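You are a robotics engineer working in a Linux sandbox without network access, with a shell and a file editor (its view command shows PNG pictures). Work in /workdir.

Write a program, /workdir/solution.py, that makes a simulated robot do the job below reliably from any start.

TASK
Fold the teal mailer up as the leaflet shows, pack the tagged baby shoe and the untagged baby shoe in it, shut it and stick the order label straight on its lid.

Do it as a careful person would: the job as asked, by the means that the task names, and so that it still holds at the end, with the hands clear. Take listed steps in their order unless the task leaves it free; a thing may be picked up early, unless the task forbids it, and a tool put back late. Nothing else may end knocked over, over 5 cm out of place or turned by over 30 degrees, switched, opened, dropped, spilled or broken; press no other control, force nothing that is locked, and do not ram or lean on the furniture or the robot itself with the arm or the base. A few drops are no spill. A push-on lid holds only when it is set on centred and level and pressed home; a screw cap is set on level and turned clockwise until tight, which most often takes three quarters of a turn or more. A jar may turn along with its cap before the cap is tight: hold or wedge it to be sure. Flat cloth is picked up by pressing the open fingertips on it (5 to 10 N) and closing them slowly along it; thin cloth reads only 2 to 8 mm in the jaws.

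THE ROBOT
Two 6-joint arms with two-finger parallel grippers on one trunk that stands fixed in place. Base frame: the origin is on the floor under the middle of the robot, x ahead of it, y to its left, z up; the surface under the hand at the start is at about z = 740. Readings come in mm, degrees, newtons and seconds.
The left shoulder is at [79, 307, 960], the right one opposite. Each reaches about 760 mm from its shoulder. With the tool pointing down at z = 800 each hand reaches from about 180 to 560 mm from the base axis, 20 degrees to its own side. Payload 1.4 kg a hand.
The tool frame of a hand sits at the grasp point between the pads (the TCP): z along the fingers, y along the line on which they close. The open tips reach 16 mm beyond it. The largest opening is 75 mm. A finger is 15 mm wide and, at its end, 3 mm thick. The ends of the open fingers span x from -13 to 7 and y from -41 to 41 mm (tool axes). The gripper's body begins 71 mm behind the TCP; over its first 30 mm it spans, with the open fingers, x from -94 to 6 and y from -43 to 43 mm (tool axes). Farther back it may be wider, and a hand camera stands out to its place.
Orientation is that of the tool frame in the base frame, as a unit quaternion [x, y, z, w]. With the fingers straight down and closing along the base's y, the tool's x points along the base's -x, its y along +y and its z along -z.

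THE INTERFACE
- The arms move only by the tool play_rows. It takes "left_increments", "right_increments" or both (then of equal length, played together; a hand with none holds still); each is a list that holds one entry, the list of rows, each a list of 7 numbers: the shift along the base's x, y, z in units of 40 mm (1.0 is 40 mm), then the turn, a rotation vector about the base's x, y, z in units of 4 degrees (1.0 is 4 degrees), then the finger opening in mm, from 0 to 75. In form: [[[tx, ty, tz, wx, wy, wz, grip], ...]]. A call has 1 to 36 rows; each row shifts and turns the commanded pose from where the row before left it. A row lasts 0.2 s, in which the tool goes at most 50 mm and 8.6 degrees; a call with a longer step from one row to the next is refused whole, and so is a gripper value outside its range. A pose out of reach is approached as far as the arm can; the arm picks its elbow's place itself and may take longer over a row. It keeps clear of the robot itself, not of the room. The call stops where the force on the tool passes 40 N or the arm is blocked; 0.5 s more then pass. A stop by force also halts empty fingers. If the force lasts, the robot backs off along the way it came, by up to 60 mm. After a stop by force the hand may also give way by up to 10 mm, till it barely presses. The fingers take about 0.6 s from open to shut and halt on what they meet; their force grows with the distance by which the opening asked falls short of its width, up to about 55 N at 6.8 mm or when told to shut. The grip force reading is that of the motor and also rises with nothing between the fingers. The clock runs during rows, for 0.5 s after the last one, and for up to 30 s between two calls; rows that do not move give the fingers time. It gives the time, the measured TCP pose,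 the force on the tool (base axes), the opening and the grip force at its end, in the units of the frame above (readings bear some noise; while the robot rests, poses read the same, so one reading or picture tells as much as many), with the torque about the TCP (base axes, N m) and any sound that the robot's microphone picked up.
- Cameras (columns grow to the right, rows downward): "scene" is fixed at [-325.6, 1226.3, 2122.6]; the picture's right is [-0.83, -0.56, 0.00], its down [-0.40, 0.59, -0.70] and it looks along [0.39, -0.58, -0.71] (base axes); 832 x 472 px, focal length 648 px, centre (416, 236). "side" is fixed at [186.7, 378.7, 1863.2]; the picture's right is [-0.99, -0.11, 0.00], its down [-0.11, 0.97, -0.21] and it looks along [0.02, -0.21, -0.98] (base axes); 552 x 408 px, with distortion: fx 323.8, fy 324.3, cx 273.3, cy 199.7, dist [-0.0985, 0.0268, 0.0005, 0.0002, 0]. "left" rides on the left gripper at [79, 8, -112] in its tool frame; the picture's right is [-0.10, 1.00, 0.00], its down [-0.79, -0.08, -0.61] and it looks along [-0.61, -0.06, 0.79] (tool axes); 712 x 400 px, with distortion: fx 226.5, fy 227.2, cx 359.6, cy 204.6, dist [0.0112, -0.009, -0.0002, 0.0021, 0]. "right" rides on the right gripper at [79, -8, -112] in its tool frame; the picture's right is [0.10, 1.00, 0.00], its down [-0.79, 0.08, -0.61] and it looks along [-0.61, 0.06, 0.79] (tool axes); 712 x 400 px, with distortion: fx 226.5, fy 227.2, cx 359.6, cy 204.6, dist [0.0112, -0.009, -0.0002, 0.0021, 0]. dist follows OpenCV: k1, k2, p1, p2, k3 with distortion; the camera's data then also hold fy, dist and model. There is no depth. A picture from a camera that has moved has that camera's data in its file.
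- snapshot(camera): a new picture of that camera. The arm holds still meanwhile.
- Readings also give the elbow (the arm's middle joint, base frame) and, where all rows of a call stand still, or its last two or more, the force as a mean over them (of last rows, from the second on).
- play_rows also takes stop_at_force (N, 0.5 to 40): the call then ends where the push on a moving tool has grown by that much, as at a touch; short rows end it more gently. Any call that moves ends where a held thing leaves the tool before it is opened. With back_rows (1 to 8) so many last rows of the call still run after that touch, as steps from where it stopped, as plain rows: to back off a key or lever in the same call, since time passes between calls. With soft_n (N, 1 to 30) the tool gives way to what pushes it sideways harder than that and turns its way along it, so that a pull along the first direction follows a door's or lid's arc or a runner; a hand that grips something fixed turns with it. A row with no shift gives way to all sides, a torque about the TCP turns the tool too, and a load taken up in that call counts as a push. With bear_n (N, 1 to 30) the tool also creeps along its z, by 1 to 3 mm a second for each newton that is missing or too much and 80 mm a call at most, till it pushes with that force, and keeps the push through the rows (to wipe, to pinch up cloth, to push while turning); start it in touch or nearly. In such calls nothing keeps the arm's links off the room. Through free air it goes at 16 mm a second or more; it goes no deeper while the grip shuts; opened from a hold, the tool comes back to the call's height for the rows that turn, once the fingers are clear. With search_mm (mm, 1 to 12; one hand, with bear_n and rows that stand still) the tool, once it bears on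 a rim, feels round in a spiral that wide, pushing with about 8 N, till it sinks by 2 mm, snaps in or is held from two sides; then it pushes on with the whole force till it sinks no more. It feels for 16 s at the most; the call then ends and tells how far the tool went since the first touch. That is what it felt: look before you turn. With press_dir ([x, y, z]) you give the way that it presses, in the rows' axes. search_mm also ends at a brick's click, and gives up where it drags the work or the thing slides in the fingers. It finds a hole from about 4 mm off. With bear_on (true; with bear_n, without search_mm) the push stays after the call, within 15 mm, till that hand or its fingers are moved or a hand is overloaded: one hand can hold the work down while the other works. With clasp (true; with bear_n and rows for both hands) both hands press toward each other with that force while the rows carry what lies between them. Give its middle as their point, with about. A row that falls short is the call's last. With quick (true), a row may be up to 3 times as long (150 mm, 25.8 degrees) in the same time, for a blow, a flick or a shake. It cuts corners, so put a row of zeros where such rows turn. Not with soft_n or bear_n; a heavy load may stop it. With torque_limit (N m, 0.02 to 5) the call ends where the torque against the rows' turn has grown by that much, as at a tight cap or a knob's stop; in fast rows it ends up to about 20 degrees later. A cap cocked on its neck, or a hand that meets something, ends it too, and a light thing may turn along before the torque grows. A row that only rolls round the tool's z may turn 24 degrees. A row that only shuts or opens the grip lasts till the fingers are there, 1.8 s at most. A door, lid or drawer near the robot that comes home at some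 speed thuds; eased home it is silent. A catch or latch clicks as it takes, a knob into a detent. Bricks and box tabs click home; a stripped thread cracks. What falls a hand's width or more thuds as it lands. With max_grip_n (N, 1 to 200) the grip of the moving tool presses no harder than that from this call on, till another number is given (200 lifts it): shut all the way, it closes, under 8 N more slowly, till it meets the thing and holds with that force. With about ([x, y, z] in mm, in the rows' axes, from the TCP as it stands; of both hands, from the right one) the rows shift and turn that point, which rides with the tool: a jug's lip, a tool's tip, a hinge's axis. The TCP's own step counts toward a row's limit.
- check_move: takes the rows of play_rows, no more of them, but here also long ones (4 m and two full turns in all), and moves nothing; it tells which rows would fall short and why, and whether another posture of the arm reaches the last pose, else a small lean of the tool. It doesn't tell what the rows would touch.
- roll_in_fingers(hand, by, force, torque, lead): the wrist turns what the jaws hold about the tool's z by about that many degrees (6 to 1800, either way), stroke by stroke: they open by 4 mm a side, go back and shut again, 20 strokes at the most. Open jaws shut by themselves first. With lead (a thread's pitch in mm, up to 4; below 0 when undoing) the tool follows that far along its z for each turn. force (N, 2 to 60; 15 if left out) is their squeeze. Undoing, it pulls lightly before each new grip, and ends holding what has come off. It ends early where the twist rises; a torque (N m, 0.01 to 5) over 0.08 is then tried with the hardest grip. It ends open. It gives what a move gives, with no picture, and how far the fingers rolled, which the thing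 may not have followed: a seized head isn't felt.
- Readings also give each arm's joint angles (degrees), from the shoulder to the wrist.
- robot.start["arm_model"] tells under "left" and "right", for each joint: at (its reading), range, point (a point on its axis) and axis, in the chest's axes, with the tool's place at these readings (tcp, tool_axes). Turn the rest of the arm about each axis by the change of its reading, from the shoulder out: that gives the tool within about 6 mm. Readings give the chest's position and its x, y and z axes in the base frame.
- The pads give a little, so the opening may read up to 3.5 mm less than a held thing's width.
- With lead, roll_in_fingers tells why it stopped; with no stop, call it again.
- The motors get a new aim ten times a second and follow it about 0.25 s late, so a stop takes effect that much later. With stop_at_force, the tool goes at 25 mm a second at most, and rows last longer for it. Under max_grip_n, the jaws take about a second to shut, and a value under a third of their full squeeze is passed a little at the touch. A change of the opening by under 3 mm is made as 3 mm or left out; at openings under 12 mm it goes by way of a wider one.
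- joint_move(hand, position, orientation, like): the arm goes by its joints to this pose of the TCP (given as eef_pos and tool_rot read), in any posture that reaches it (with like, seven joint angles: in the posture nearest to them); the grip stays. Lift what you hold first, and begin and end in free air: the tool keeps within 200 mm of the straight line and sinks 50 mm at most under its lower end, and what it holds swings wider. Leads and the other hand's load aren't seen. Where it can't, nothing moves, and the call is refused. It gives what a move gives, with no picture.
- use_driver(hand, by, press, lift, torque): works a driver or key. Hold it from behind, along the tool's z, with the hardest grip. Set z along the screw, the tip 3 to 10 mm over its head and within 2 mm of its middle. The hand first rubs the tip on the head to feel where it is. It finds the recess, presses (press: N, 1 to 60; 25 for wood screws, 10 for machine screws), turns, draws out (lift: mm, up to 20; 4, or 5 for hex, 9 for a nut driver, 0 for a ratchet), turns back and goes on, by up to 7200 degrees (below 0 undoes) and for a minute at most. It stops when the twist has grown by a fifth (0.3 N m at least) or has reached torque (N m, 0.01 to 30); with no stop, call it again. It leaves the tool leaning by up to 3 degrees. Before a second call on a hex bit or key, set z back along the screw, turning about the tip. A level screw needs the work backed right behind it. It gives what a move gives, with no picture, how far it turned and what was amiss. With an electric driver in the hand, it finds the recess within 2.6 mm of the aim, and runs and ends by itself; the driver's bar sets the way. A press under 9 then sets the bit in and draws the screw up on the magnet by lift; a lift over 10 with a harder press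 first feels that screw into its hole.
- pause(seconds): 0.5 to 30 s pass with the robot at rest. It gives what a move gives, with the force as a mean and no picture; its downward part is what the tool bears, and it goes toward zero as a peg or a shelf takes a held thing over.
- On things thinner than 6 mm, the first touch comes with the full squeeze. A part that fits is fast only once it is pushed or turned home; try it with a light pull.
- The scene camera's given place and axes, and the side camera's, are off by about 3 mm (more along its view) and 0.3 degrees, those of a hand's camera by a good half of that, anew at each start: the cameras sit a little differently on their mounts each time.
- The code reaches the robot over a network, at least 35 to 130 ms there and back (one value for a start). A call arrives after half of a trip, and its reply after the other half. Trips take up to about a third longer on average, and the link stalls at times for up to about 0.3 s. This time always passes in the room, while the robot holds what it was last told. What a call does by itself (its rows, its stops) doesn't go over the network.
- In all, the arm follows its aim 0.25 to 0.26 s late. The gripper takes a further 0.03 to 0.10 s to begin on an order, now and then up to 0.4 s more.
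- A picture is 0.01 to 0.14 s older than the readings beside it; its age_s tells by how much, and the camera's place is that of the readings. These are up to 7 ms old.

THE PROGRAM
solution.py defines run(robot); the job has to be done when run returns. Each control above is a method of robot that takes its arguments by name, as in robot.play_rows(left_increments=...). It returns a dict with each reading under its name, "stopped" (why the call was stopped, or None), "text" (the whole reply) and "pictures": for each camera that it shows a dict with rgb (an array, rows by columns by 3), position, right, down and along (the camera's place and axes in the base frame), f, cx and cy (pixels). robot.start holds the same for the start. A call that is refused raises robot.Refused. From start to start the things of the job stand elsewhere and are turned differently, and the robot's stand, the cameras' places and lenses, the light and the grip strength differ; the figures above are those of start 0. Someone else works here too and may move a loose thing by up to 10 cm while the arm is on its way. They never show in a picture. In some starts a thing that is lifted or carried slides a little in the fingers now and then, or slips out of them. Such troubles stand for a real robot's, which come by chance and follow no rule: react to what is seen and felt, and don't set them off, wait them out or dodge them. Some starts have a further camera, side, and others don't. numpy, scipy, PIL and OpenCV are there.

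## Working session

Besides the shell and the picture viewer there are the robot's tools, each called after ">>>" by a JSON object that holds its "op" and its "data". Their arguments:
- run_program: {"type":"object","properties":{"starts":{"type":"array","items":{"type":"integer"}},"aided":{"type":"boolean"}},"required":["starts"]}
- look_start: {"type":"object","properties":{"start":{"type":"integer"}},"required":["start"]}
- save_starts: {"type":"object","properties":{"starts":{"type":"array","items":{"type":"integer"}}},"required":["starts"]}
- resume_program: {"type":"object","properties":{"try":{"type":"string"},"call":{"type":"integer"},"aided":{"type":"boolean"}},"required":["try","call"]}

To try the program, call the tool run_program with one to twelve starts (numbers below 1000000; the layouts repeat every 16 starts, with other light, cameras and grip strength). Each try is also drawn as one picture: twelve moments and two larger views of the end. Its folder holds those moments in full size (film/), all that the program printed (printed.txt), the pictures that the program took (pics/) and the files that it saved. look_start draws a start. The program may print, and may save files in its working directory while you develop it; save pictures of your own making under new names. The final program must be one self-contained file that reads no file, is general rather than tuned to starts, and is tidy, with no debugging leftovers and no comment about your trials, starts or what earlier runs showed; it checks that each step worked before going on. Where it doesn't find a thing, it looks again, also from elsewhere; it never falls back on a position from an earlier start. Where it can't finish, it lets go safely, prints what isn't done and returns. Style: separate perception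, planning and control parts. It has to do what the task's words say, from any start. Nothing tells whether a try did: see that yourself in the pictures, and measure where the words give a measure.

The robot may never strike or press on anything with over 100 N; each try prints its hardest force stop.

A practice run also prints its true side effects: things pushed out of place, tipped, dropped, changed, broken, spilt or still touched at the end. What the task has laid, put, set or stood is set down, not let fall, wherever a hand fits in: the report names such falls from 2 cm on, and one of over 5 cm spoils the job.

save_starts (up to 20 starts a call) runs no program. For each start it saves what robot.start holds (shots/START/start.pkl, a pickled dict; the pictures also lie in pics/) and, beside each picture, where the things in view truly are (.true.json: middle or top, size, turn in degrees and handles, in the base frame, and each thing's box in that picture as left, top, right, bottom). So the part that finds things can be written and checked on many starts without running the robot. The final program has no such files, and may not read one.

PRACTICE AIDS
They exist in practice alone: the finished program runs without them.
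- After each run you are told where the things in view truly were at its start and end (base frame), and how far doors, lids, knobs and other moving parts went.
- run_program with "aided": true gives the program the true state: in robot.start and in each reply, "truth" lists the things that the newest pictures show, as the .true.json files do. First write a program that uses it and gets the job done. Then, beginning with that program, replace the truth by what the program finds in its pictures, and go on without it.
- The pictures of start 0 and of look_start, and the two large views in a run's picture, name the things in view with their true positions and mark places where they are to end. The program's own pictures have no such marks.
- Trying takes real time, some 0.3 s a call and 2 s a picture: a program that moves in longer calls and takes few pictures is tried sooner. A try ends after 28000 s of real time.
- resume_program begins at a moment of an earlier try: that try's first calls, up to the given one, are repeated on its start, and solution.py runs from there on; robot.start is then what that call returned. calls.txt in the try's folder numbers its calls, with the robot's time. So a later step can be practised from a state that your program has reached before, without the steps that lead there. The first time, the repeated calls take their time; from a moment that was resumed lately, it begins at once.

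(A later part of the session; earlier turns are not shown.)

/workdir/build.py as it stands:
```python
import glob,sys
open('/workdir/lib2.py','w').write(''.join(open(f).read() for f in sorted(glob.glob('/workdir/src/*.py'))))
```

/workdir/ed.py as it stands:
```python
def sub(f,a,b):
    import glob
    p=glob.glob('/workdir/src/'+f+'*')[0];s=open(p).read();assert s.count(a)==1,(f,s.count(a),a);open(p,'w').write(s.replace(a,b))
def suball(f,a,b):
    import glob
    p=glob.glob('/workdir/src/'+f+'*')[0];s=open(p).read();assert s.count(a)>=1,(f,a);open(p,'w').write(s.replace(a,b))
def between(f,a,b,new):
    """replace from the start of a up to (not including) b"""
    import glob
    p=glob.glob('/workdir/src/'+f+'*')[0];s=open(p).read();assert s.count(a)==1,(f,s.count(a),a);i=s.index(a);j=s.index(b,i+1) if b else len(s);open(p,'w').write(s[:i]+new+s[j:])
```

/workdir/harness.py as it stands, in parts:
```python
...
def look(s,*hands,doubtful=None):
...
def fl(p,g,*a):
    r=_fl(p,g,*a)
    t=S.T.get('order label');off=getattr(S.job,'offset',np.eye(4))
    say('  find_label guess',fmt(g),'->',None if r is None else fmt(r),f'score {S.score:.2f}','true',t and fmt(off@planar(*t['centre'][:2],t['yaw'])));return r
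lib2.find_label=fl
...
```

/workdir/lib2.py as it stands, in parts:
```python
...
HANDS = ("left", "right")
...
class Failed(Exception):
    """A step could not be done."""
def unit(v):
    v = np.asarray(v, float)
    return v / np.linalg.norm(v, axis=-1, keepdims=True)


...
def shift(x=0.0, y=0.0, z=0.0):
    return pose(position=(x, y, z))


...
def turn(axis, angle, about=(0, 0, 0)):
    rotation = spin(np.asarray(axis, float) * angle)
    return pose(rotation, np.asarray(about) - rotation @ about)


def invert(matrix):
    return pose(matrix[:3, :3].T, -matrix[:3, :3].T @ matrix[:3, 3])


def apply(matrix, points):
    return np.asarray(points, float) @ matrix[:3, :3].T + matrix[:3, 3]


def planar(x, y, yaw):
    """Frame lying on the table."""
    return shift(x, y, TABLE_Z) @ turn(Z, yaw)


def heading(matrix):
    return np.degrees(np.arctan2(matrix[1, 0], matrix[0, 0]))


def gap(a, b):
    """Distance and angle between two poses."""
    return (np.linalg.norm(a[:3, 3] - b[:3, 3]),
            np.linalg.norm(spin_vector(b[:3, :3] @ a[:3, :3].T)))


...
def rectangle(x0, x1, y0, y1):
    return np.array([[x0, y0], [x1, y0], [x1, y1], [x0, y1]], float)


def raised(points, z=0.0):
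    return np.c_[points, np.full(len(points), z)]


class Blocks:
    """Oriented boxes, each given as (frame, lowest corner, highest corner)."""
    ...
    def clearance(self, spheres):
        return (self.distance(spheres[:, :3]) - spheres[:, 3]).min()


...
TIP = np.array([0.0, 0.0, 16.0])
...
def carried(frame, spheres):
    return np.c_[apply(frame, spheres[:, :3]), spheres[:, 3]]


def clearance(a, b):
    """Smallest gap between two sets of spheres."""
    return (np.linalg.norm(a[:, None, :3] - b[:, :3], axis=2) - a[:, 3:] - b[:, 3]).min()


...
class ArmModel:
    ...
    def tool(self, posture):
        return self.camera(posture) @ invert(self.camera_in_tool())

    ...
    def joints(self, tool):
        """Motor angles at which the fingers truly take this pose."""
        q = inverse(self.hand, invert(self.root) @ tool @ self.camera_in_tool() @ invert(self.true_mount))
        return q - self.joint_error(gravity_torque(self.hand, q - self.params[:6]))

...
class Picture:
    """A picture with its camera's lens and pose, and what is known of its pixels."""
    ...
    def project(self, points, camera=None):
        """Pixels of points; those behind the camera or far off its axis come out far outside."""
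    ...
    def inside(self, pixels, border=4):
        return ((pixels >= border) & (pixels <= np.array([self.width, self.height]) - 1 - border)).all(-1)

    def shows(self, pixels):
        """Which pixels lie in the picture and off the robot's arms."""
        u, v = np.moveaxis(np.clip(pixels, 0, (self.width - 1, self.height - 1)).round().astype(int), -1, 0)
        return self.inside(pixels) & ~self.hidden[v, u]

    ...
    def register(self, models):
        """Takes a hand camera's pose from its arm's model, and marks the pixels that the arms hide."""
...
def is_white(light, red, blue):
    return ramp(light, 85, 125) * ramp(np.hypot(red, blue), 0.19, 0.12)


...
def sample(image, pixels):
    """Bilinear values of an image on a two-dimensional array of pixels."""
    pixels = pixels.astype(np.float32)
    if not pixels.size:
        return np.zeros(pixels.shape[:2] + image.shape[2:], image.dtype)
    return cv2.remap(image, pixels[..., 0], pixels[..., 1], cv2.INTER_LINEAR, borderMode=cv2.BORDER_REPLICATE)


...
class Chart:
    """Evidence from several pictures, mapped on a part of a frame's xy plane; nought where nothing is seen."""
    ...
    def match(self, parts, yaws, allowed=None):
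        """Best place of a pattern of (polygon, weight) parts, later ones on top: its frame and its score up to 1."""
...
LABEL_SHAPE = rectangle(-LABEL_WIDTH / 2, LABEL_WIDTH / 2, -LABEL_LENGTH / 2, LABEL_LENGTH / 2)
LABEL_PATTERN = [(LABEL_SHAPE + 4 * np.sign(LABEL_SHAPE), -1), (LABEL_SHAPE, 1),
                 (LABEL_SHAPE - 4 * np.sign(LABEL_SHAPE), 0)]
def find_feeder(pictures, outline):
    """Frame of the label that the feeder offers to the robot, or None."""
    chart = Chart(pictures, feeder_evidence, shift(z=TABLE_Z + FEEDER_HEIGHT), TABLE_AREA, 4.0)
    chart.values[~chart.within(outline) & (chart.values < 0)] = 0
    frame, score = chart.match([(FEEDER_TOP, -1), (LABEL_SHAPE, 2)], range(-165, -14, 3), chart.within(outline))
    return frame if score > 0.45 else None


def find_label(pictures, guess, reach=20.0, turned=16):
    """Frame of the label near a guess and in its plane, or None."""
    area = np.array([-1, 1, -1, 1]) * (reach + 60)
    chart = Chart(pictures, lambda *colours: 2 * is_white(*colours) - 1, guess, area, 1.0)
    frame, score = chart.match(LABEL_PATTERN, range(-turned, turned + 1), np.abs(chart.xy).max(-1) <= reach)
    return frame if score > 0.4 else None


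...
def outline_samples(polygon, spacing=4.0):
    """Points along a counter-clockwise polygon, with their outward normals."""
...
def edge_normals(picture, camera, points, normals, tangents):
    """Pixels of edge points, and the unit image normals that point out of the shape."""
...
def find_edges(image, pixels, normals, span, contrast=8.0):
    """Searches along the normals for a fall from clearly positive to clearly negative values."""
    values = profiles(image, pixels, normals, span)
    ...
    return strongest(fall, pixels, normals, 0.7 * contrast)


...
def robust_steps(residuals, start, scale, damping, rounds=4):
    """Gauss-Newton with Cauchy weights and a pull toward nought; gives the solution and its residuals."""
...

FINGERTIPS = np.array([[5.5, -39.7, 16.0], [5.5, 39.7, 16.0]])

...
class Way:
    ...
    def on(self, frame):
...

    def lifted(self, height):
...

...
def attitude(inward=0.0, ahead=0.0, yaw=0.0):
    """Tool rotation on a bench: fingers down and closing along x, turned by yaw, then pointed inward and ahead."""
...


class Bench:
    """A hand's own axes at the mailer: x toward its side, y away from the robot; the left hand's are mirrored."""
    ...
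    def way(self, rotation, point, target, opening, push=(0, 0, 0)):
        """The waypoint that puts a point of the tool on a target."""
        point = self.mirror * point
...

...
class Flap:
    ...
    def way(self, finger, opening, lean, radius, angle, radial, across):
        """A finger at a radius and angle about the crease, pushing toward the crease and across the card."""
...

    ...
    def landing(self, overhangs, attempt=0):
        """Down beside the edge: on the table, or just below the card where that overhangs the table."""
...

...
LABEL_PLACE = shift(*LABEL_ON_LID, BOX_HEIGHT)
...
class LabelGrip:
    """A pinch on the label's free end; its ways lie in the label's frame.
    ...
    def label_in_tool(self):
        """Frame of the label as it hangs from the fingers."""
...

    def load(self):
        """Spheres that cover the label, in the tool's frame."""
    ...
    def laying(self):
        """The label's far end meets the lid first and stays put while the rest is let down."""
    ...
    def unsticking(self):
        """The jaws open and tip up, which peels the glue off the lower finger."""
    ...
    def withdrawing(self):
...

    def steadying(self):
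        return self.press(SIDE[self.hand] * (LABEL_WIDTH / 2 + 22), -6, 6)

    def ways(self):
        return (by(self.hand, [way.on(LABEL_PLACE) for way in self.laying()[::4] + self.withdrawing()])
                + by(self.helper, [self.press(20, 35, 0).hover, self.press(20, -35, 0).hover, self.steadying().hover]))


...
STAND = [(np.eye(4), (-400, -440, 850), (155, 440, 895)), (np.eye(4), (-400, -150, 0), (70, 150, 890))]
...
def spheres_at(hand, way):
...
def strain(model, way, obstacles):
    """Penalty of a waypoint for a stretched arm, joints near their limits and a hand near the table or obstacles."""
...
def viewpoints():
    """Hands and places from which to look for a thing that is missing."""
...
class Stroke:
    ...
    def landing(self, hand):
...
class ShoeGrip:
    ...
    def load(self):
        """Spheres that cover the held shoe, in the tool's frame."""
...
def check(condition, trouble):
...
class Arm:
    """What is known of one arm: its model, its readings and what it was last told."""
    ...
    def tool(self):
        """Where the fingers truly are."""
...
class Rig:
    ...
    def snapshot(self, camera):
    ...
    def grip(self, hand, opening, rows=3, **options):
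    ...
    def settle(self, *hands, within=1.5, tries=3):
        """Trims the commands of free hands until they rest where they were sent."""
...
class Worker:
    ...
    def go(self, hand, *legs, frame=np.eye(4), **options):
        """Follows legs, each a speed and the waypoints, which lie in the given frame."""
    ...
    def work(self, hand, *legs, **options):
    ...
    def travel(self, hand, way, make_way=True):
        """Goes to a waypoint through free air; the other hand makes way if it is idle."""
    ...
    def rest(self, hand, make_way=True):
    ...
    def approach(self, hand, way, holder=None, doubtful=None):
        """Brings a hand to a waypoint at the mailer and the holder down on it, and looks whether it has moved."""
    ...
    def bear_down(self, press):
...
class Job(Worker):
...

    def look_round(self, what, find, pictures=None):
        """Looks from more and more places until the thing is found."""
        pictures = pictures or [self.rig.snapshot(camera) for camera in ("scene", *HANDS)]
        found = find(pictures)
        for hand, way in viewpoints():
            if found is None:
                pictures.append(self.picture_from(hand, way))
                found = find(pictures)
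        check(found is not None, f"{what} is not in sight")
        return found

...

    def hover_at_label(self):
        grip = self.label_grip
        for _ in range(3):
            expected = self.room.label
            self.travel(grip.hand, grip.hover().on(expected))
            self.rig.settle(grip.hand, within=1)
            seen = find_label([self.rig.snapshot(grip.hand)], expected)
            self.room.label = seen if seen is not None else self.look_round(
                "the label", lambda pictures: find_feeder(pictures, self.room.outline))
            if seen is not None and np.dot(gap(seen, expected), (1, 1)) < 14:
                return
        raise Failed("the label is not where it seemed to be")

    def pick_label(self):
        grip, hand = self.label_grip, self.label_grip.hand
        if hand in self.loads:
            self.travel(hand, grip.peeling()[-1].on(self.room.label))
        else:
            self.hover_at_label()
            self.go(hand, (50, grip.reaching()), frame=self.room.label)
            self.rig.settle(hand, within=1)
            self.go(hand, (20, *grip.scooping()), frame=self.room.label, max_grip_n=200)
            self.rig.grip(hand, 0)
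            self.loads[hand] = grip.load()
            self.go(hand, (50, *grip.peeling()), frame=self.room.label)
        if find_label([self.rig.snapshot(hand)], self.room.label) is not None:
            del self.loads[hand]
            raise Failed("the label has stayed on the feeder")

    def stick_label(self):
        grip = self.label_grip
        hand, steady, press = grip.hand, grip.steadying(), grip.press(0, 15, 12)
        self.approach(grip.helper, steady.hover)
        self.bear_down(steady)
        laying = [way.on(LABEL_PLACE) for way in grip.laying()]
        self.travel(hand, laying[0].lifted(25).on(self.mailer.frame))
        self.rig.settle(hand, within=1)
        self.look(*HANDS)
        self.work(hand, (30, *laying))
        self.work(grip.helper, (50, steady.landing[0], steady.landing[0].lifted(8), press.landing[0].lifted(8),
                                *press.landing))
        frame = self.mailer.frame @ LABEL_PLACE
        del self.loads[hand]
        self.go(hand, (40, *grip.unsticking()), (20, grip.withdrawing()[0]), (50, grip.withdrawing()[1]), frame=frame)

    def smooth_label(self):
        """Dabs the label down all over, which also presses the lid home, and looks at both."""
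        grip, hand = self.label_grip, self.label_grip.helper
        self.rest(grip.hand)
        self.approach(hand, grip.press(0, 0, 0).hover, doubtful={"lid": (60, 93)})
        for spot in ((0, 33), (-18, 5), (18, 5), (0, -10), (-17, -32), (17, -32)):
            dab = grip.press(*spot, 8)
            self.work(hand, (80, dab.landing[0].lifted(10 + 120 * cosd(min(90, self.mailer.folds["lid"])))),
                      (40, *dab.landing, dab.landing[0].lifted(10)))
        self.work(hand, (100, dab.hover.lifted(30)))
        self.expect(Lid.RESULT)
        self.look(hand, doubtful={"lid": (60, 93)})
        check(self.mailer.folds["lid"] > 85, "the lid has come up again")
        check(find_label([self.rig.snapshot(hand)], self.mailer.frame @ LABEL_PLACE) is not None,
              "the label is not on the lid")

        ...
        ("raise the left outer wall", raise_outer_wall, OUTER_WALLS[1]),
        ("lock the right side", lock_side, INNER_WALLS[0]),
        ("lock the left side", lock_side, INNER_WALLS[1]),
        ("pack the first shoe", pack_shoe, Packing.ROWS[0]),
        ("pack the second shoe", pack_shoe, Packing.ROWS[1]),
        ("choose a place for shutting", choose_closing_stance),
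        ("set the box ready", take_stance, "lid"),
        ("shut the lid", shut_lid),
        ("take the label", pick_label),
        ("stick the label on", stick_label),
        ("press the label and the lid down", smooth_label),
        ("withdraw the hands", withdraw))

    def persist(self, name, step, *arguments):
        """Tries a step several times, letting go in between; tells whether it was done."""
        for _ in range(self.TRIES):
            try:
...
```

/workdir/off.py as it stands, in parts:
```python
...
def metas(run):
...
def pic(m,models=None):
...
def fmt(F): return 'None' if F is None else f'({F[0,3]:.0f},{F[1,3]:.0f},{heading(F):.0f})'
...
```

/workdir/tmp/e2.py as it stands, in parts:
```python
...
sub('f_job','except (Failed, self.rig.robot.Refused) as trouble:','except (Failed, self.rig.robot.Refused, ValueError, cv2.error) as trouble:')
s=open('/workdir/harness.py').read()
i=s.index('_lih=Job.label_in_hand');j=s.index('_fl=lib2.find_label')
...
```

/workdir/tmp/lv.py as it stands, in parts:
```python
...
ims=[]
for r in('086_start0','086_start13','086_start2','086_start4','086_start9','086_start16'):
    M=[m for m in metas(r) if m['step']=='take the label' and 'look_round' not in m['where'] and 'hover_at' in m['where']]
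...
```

View /workdir/tmp/o.png

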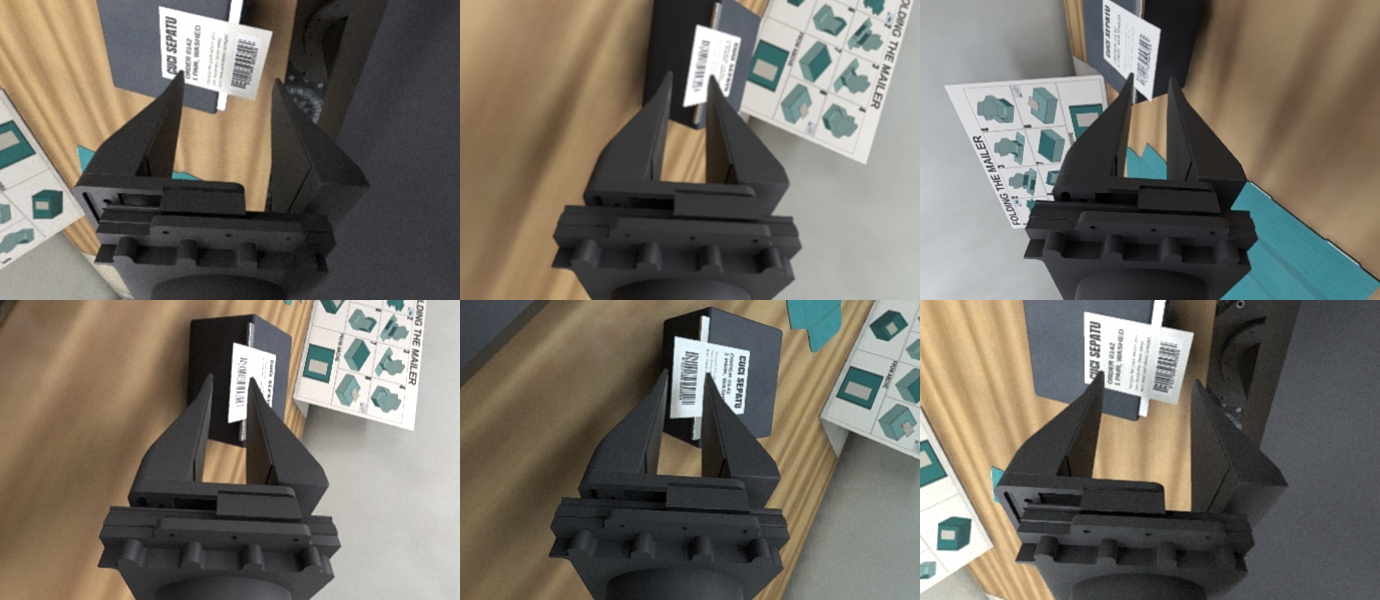

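```bash
cd /workdir; cat > tmp/e4.py <<'E'
import sys;sys.path.insert(0,'/workdir')
from ed import *
between('c_per','def find_label(','# ====','')
sub('c_per','''FINGERTIPS = np''','''def find_label(picture, guess, reach=20.0):
    """Frame of the label near a guess and parallel to it, or None; its apparent size tells its height."""
    area = np.array([-1, 1, -1, 1]) * (reach + 60)
    chart = Chart([picture], lambda *colours: 2 * is_white(*colours) - 1, guess, area, 1.0)
    rough = chart.match(LABEL_PATTERN, range(-16, 17, 2), np.abs(chart.xy).max(-1) <= reach)[0]
    points, normals = outline_samples(LABEL_SHAPE, 3.0)
    blue = cv2.GaussianBlur(picture.rgb[..., 2].astype(np.float32), (0, 0), 0.6)
    image = 100 * blue / (np.percentile(sample(blue, picture.project(apply(rough, 0.8 * points))[None]), 75) + 1) - 72

    def moved(x):
        return rough @ shift(*x[:3]) @ turn(Z, x[3])

    x = np.zeros(4)
    for span in (6, 4, 3, 3):
        pixels, across = edge_normals(picture, invert(moved(x)) @ picture.pose, points, normals, np.cross(Z, normals))
        edges, found = find_edges(image, pixels, across, span)
        found &= picture.shows(edges)
        x, errors = robust_steps(
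            lambda x: ((picture.project(apply(moved(x), points[found])) - edges[found]) * across[found]).sum(1),
            x, span / 5, np.array([0.01, 0.01, 0.05, 0.01]))
    agreeing = (np.abs(errors) < 1.0).sum()
    return moved(x) if agreeing >= max(25, 0.5 * picture.shows(pixels).sum()) else None


FINGERTIPS = np''')
sub('f_job','find_label([self.rig.snapshot(grip.hand)], expected)','find_label(self.rig.snapshot(grip.hand), expected)')
sub('f_job','find_label([self.rig.snapshot(hand)], self.room.label)','find_label(self.rig.snapshot(hand), self.room.label)')
sub('f_job','find_label([self.rig.snapshot(hand)], self.mailer.frame','find_label(self.rig.snapshot(hand), self.mailer.frame')
E
python3 tmp/e4.py; python3 build.py; cat > tmp/lv2.py <<'E'
import sys;sys.path.insert(0,'/workdir')
from off import *
import lib2,inspect
src=inspect.getsource(find_label).replace('    return moved(x) if agreeing','    G[0]=(agreeing,picture.shows(pixels).sum(),x,errors.std() if len(errors) else 0)\n    return moved(x) if agreeing');lib2.G=G=[0];exec(src,lib2.__dict__);find_label=lib2.find_label
USED={'086_start0':(265,-204,-99,-6.7),'086_start13':(417,-178,-67,3.5),'086_start2':(476,-315,-96,.6),'086_start4':(280,-412,-66,0),'086_start9':(275,-268,-51,-8.4),'086_start16':(264,-203,-99,.2)}
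for r,u in USED.items():
    g=shift(u[0],u[1],815)@turn(Z,u[2]);print(r,'depth error',u[3])
    for m in metas(r):
        if m['step']=='take the label' and 'look_round' not in m['where'] and m['camera']!='scene' and ('hover_at' in m['where'] or 'pick_label' in m['where']):
            f=find_label(pic(m),g);print('  ',m['n'],m['where'][-22:],None if f is None else ((invert(g)@f)[:3,3],round(heading(f),1)),G[0][:2],round(G[0][3],2))
E
python3 tmp/lv2.py
```

```text
086_start0 depth error -6.7
   52 bel:2645/snapshot:2071 (array([ 1.3, -0.7,  3.3]), np.float64(-98.3)) (np.int64(70), np.int64(90)) 0.21
   59 bel:2663/snapshot:2071 (array([ 2.8, -6. ,  2.6]), np.float64(-99.2)) (np.int64(46), np.int64(82)) 0.39
   62 bel:2664/snapshot:2071 None (np.int64(21), np.int64(96)) 0.11
086_start13 depth error 3.5
   52 bel:2645/snapshot:2071 (array([ 0.1, -1.8,  1.1]), np.float64(-67.8)) (np.int64(60), np.int64(79)) 0.28
   60 bel:2645/snapshot:2071 (array([ 0.6, -1.5,  0.8]), np.float64(-67.3)) (np.int64(60), np.int64(77)) 0.25
   65 bel:2663/snapshot:2071 (array([0.2, 2.5, 0.2]), np.float64(-66.7)) (np.int64(34), np.int64(65)) 0.16
   68 bel:2664/snapshot:2071 None (np.int64(21), np.int64(96)) 0.28
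086_start2 depth error 0.6
   52 bel:2645/snapshot:2071 (array([ 0.8, -2.9,  2.4]), np.float64(-96.0)) (np.int64(70), np.int64(90)) 0.47
   78 bel:2645/snapshot:2071 (array([ 0.7, -1.9,  2.5]), np.float64(-96.0)) (np.int64(65), np.int64(87)) 0.49
   86 bel:2645/snapshot:2071 (array([ 0.8, -2. ,  1.9]), np.float64(-96.1)) (np.int64(65), np.int64(88)) 0.43
   93 bel:2663/snapshot:2071 None (np.int64(33), np.int64(73)) 0.08
   96 bel:2664/snapshot:2071 None (np.int64(2), np.int64(96)) 0.18
086_start4 depth error 0
   50 bel:2645/snapshot:2071 (array([-0.4, -3.6,  3. ]), np.float64(-63.9)) (np.int64(59), np.int64(71)) 0.25
086_start9 depth error -8.4
   50 bel:2645/snapshot:2071 (array([ 0.8, -6. ,  3.6]), np.float64(-52.9)) (np.int64(62), np.int64(76)) 0.26
   57 bel:2645/snapshot:2071 (array([ 0. , -5.5,  3.9]), np.float64(-52.6)) (np.int64(51), np.int64(76)) 0.2
   83 bel:2645/snapshot:2071 (array([ 0.9, -5.5,  4.1]), np.float64(-52.7)) (np.int64(52), np.int64(75)) 0.22
   110 bel:2645/snapshot:2071 (array([ 0.7, -6.3,  4.1]), np.float64(-52.5)) (np.int64(53), np.int64(63)) 0.19
   116 bel:2645/snapshot:2071 (array([ 0.2, -5.3,  3.2]), np.float64(-52.8)) (np.int64(55), np.int64(77)) 0.21
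   120 bel:2645/snapshot:2071 (array([ 1.1, -6. ,  4.1]), np.float64(-53.0)) (np.int64(52), np.int64(78)) 0.23
   149 bel:2645/snapshot:2071 (array([ 1.2, -6. ,  4.4]), np.float64(-52.6)) (np.int64(53), np.int64(67)) 0.18
   174 bel:2645/snapshot:2071 (array([ 0.5, -5.3,  3.9]), np.float64(-52.7)) (np.int64(48), np.int64(67)) 0.22
   178 bel:2663/snapshot:2071 (array([ 0.9, -4.6,  2.5]), np.float64(-52.5)) (np.int64(43), np.int64(73)) 0.14
   181 bel:2664/snapshot:2071 None (np.int64(23), np.int64(59)) 0.13
086_start16 depth error 0.2
   56 bel:2645/snapshot:2071 (array([ 0.8, -0.1,  1.8]), np.float64(-98.1)) (np.int64(70), np.int64(89)) 0.13
   63 bel:2663/snapshot:2071 (array([-1.7,  0.2,  2. ]), np.float64(-99.3)) (np.int64(50), np.int64(81)) 0.15
   66 bel:2664/snapshot:2071 None (np.int64(23), np.int64(95)) 0.71
```

```bash
cd /workdir; cat > tmp/e5.py <<'E'
import sys;sys.path.insert(0,'/workdir')
from ed import *
sub('c_per','points, normals = outline_samples(LABEL_SHAPE, 3.0)','points, normals = outline_samples(LABEL_SHAPE + GLARE * np.sign(LABEL_SHAPE), 3.0)')
sub('c_per','''LABEL_PATTERN =''','''GLARE = 0.4  # So much larger (mm) white paper looks on each side.
LABEL_PATTERN =''')
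E
python3 tmp/e5.py; python3 build.py; python3 tmp/lv2.py | grep -v "2664\|2663" | cut -c1-100 | awk 'NR<=12 || /start16/ || /  56 /'; cat > tmp/vp.py <<'E'
import sys;sys.path.insert(0,'/workdir')
from lib2 import *
from util import load
np.set_printoptions(suppress=True,precision=1,linewidth=200)
st=load(0);arms={h:Arm(h,st) for h in HANDS};models={h:a.model for h,a in arms.items()}
P=Picture('left',st['pictures']['left'],{});obst=Blocks(STAND)
stances=[planar(x,y,yaw) for x,y,yaw in((440,40,-70),(440,-20,-90),(430,-40,-105),(470,60,-80),(400,20,-80))]
grips=[LabelGrip('right',s,c) for s,c in((0,1),(0,-1),(32,-1),(-24,1),(16,-1))]
res=[]
for inw,ah,yaw in itertools.product((0,15,30,45),(-20,0,15),(30,60,90,120)):
  R=attitude(inw,ah,yaw)
  for tip in itertools.product((0,40,80,120),(10,50,90),(130,160,190)):
    w=Bench('left').way(R,TIP,tip,75);lab=shift(z=30)@LABEL_PLACE@grips[0].laying()[0].tool@grips[0].label_in_tool()
    cam=w.tool@models['left'].mount;c=unit(cam[:3,3]-lab[:3,3])@lab[:3,2]
    px=P.project(apply(lab,raised(LABEL_SHAPE)),cam)
    if c<.65 or not P.inside(px,25).all(): continue
    s=np.mean([strain(models['left'],w.on(F),obst) for F in stances]);F=stances[0]
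    S=spheres_at('left',w.on(F));hh=min(clearance(S,np.vstack([spheres_at('right',(u:=g.laying()[0].on(LABEL_PLACE).lifted(30).on(F))),carried(u.tool,g.load())])) for g in grips)
    if hh<20 or s>15: continue
    P.arms={'left':((models['left'].joints(w.on(F).tool),np.zeros(6),np.zeros(6)),75)};P.register(models)
    vis=P.shows(P.project(apply(F@lab,outline_samples(LABEL_SHAPE)[0]))).mean()
    box=P.shows(P.project(apply(F,outline_samples(rectangle(-85,85,-62,62))[0]+60*Z))).mean()
    res.append((round(-c+s/40-vis-box/2,2),inw,ah,yaw,tip,round(c,2),round(s,1),round(hh),round(vis,2),round(box,2),round(np.linalg.norm(cam[:3,3]-lab[:3,3]))))
for r in sorted(res)[:14]: print(*r)
E
python3 tmp/vp.py
```

```text
086_start0 depth error -6.7
   52 bel:2645/snapshot:2071 (array([ 0.3, -0.2,  1.6]), np.float64(-98.3)) (np.int64(70), np.int64(
086_start13 depth error 3.5
   52 bel:2645/snapshot:2071 (array([0.7, 0.3, 0. ]), np.float64(-67.8)) (np.int64(58), np.int64(79)
   60 bel:2645/snapshot:2071 (array([ 0.9,  0.8, -0.3]), np.float64(-67.3)) (np.int64(58), np.int64(
086_start2 depth error 0.6
   52 bel:2645/snapshot:2071 (array([-0.2, -1. ,  1.2]), np.float64(-96.0)) (np.int64(69), np.int64(
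   78 bel:2645/snapshot:2071 (array([-0.3,  0. ,  1.4]), np.float64(-96.0)) (np.int64(64), np.int64(
   86 bel:2645/snapshot:2071 (array([-0.3, -0.1,  0.7]), np.float64(-96.1)) (np.int64(65), np.int64(
086_start4 depth error 0
   50 bel:2645/snapshot:2071 (array([-0.4, -1.3,  1.9]), np.float64(-64.0)) (np.int64(59), np.int64(
086_start9 depth error -8.4
086_start16 depth error 0.2
   56 bel:2645/snapshot:2071 (array([ 0.1,  0.4, -0. ]), np.float64(-98.2)) (np.int64(70), np.int64(
-2.06 45 15 120 (0, 90, 190) 0.71 0.0 43 0.85 1.0 226
-2.02 45 0 120 (0, 50, 190) 0.68 0.5 32 0.97 0.77 212
-1.93 30 0 120 (0, 50, 160) 0.72 3.4 22 0.85 0.9 203
-1.93 30 15 120 (0, 90, 190) 0.78 0.3 46 0.65 1.0 234
-1.92 30 0 120 (40, 50, 190) 0.68 7.1 33 0.92 1.0 249
-1.91 15 15 120 (80, 90, 190) 0.71 0.5 39 0.81 0.82 287
-1.9 15 15 90 (0, 50, 190) 0.65 5.0 32 1.0 0.75 216
-1.8 30 15 90 (0, 90, 190) 0.68 8.7 61 1.0 0.68 216
-1.72 15 15 120 (80, 90, 160) 0.67 0.0 23 0.65 0.8 268
-1.68 15 15 120 (0, 90, 160) 0.83 3.9 36 0.54 0.81 217
-1.68 30 15 120 (40, 90, 190) 0.71 0.0 42 0.56 0.84 260
-1.68 45 15 120 (0, 90, 160) 0.65 0.0 31 0.53 1.0 211
-1.65 30 15 120 (0, 90, 160) 0.75 0.0 33 0.49 0.83 215
-1.64 15 15 120 (40, 90, 190) 0.78 2.5 44 0.51 0.82 261
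```

```bash
cd /workdir; cat > tmp/e6.py <<'E'
import sys;sys.path.insert(0,'/workdir')
from ed import *
sub('c_per','''    blue = cv2.GaussianBlur(picture.rgb[..., 2].astype(np.float32), (0, 0), 0.6)
    image = 100 * blue / (np.percentile(sample(blue, picture.project(apply(rough, 0.8 * points))[None]), 75) + 1) - 72
''','''    white = cv2.GaussianBlur(picture.rgb.min(2).astype(np.float32), (0, 0), 0.6)
    image = 100 * white / (np.percentile(sample(white, picture.project(apply(rough, 0.8 * points))[None]), 75) + 1) - 72
''')
sub('c_per','''    return frame if score > 0.45 else None
''','''    if score <= 0.45:
        return None
    nearest = sorted(pictures, key=lambda picture: gap(picture.pose, frame)[0])
    fits = (find_label(picture, frame) for picture in nearest if picture.shows(picture.project(frame[:3, 3])))
    return next((fit for fit in fits if fit is not None), frame)
''')
between('f_job','    def hover_at_label','    def pick_label','''    def hover_at_label(self):
        grip = self.label_grip
        for _ in range(3):
            expected = self.room.label
            self.travel(grip.hand, grip.hover().on(expected))
            self.rig.settle(grip.hand, within=1)
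            seen = find_label(self.rig.snapshot(grip.hand), expected)
            if seen is None:
                self.rest(grip.hand)
                near = expected[:2, 3] + rectangle(-150, 150, -150, 150)
                self.room.label = self.look_round("the label", lambda pictures: find_feeder(pictures, near))
            else:
                self.room.label = seen
                if np.dot(gap(seen, expected), (1, 1)) < 14:
                    return
        raise Failed("the label is not where it seemed to be")

''')
between('f_job','    def stick_label','    def smooth_label','''    def label_slip(self):
        """How the label lies in the fingers, against how it should; the helper's camera looks at it."""
        grip = self.label_grip
        for viewpoint in grip.viewpoints():
            self.approach(grip.helper, viewpoint)
            expected = self.rig[grip.hand].tool @ grip.label_in_tool()
            seen = find_label(self.rig.snapshot(grip.helper), expected)
            if seen is not None:
                slip = invert(expected) @ seen
                return shift(*slip[:2, 3]) @ turn(Z, heading(slip))
        check(self.rig[grip.hand].width > 0, "the label is not between the fingers")
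        return np.eye(4)

    def stick_label(self):
        grip = self.label_grip
        hand, steady, press = grip.hand, grip.steadying(), grip.press(0, 15, 12)
        if hand not in self.loads:
            return
        hover = grip.laying()[0].lifted(30)
        self.travel(hand, hover.on(self.mailer.frame @ LABEL_PLACE))
        self.rig.settle(hand, within=1)
        spot = LABEL_PLACE @ invert(self.label_slip())
        self.approach(grip.helper, steady.hover)
        self.bear_down(steady)
        self.look(*HANDS)
        frame = self.mailer.frame @ spot
        self.go(hand, (40, hover.lifted(-20)), frame=frame)
        self.rig.settle(hand, within=1)
        del self.loads[hand]
        self.go(hand, (30, *grip.laying()), frame=frame)
        self.work(grip.helper, (50, steady.landing[0], steady.landing[0].lifted(8), press.landing[0].lifted(8),
                                *press.landing))
        self.go(hand, (40, *grip.unsticking()), (20, grip.withdrawing()[0]), (50, grip.withdrawing()[1]), frame=frame)

''')
sub('d_rec','''    def steadying(self):''','''    def viewpoints(self):
        """Where the helper's camera faces the label that hangs over the box."""
        return [Bench(self.helper).way(attitude(*angles), TIP, (0, y, 190), 75)
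                for angles, y in (((45, 8, 120), 70), ((30, 15, 90), 90))]

    def steadying(self):''')
sub('d_rec','''[self.press(20, 35, 0).hover, self.press(20, -35, 0).hover, self.steadying().hover]))''','''[self.press(20, 35, 0).hover, self.press(20, -35, 0).hover, self.steadying().hover,
                                   self.viewpoints()[0]]))''')
s=open('/workdir/harness.py').read()
s=s.replace("None if r is None else fmt(r),f'score","None if r is None else (fmt(r),(invert(g)@r)[:3,3],round(heading(invert(g)@r),1)),f'score")
open('/workdir/harness.py','w').write(s)
E
python3 tmp/e6.py; python3 build.py; cat > tmp/lv3.py <<'E'
import sys,re,time;sys.path.insert(0,'/workdir')
from off import *
for d in sorted(glob.glob('/workdir/runs/083*'))+sorted(glob.glob('/workdir/runs/086*')):
    r=d.split('/')[-1];M=[m for m in metas(r) if m['step']=='survey the table'];ck=pickle.load(open(d+'/ck_3.pkl','rb'))[0]
    l=[x for x in open(d+'/log.txt') if 'room:' in x][0];t=time.time()
    f=find_feeder([pic(m) for m in M],ck['room'].outline);print(r,fmt(ck['room'].label),fmt(f),round(f[2,3]-815,1),l.split('| true')[1].split()[2:],round(time.time()-t,1))
E
python3 tmp/lv3.py; python3 tmp/lv2.py | grep -c None
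```

```text
083_start16 (264,-204,-96) (264,-204,-98) -0.9 ['(264,-203,-98)', '(304,-209,-98)'] 0.6
083_start17 (540,-244,-45) (536,-248,-63) 0.1 ['(539,-255,-63)', '(575,-237,-63)'] 0.5
083_start19 (540,-436,-45) (533,-438,-56) 0.7 ['(535,-436,-56)', '(568,-413,-56)'] 0.5
083_start21 (548,-224,-84) (546,-224,-81) 1.6 ['(548,-224,-81)', '(588,-218,-81)'] 0.5
083_start23 (468,-360,-78) (469,-358,-78) 0.9 ['(470,-358,-78)', '(509,-349,-78)'] 0.5
083_start24 (480,-320,-90) (478,-315,-90) 2.6 ['(481,-315,-90)', '(522,-314,-90)'] 0.7
083_start25 (276,-268,-45) (272,-272,-53) -0.6 ['(270,-272,-53)', '(302,-247,-53)'] 0.6
083_start26 (448,-168,-117) (446,-165,-117) 1.4 ['(445,-165,-117)', '(481,-184,-117)'] 0.5
083_start28 (504,-204,-90) (506,-200,-91) 0.3 ['(504,-201,-91)', '(545,-201,-91)'] 0.5
083_start29 (420,-176,-69) (421,-177,-67) -0.1 ['(422,-177,-67)', '(459,-161,-67)'] 0.5
083_start30 (448,-404,-96) (448,-405,-98) 1.2 ['(451,-404,-97)', '(491,-409,-97)'] 0.5
083_start31 (428,-420,-51) (420,-417,-56) 4.6 ['(420,-415,-56)', '(453,-393,-56)'] 0.5
086_start0 (264,-204,-96) (264,-203,-98) 0.6 ['(265,-203,-98)', '(305,-209,-98)'] 0.5
086_start13 (420,-176,-69) (420,-176,-67) 0.3 ['(421,-177,-67)', '(458,-161,-67)'] 0.5
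086_start16 (264,-204,-96) (263,-203,-98) 0.1 ['(264,-203,-98)', '(304,-209,-98)'] 0.6
086_start2 (476,-316,-96) (474,-316,-97) 1.2 ['(478,-315,-97)', '(518,-319,-97)'] 0.5
086_start4 (280,-412,-66) (282,-413,-64) -0.8 ['(281,-412,-64)', '(317,-394,-64)'] 0.5
086_start9 (272,-272,-51) (272,-272,-53) -0.8 ['(270,-272,-53)', '(302,-247,-53)'] 0.5
7
```

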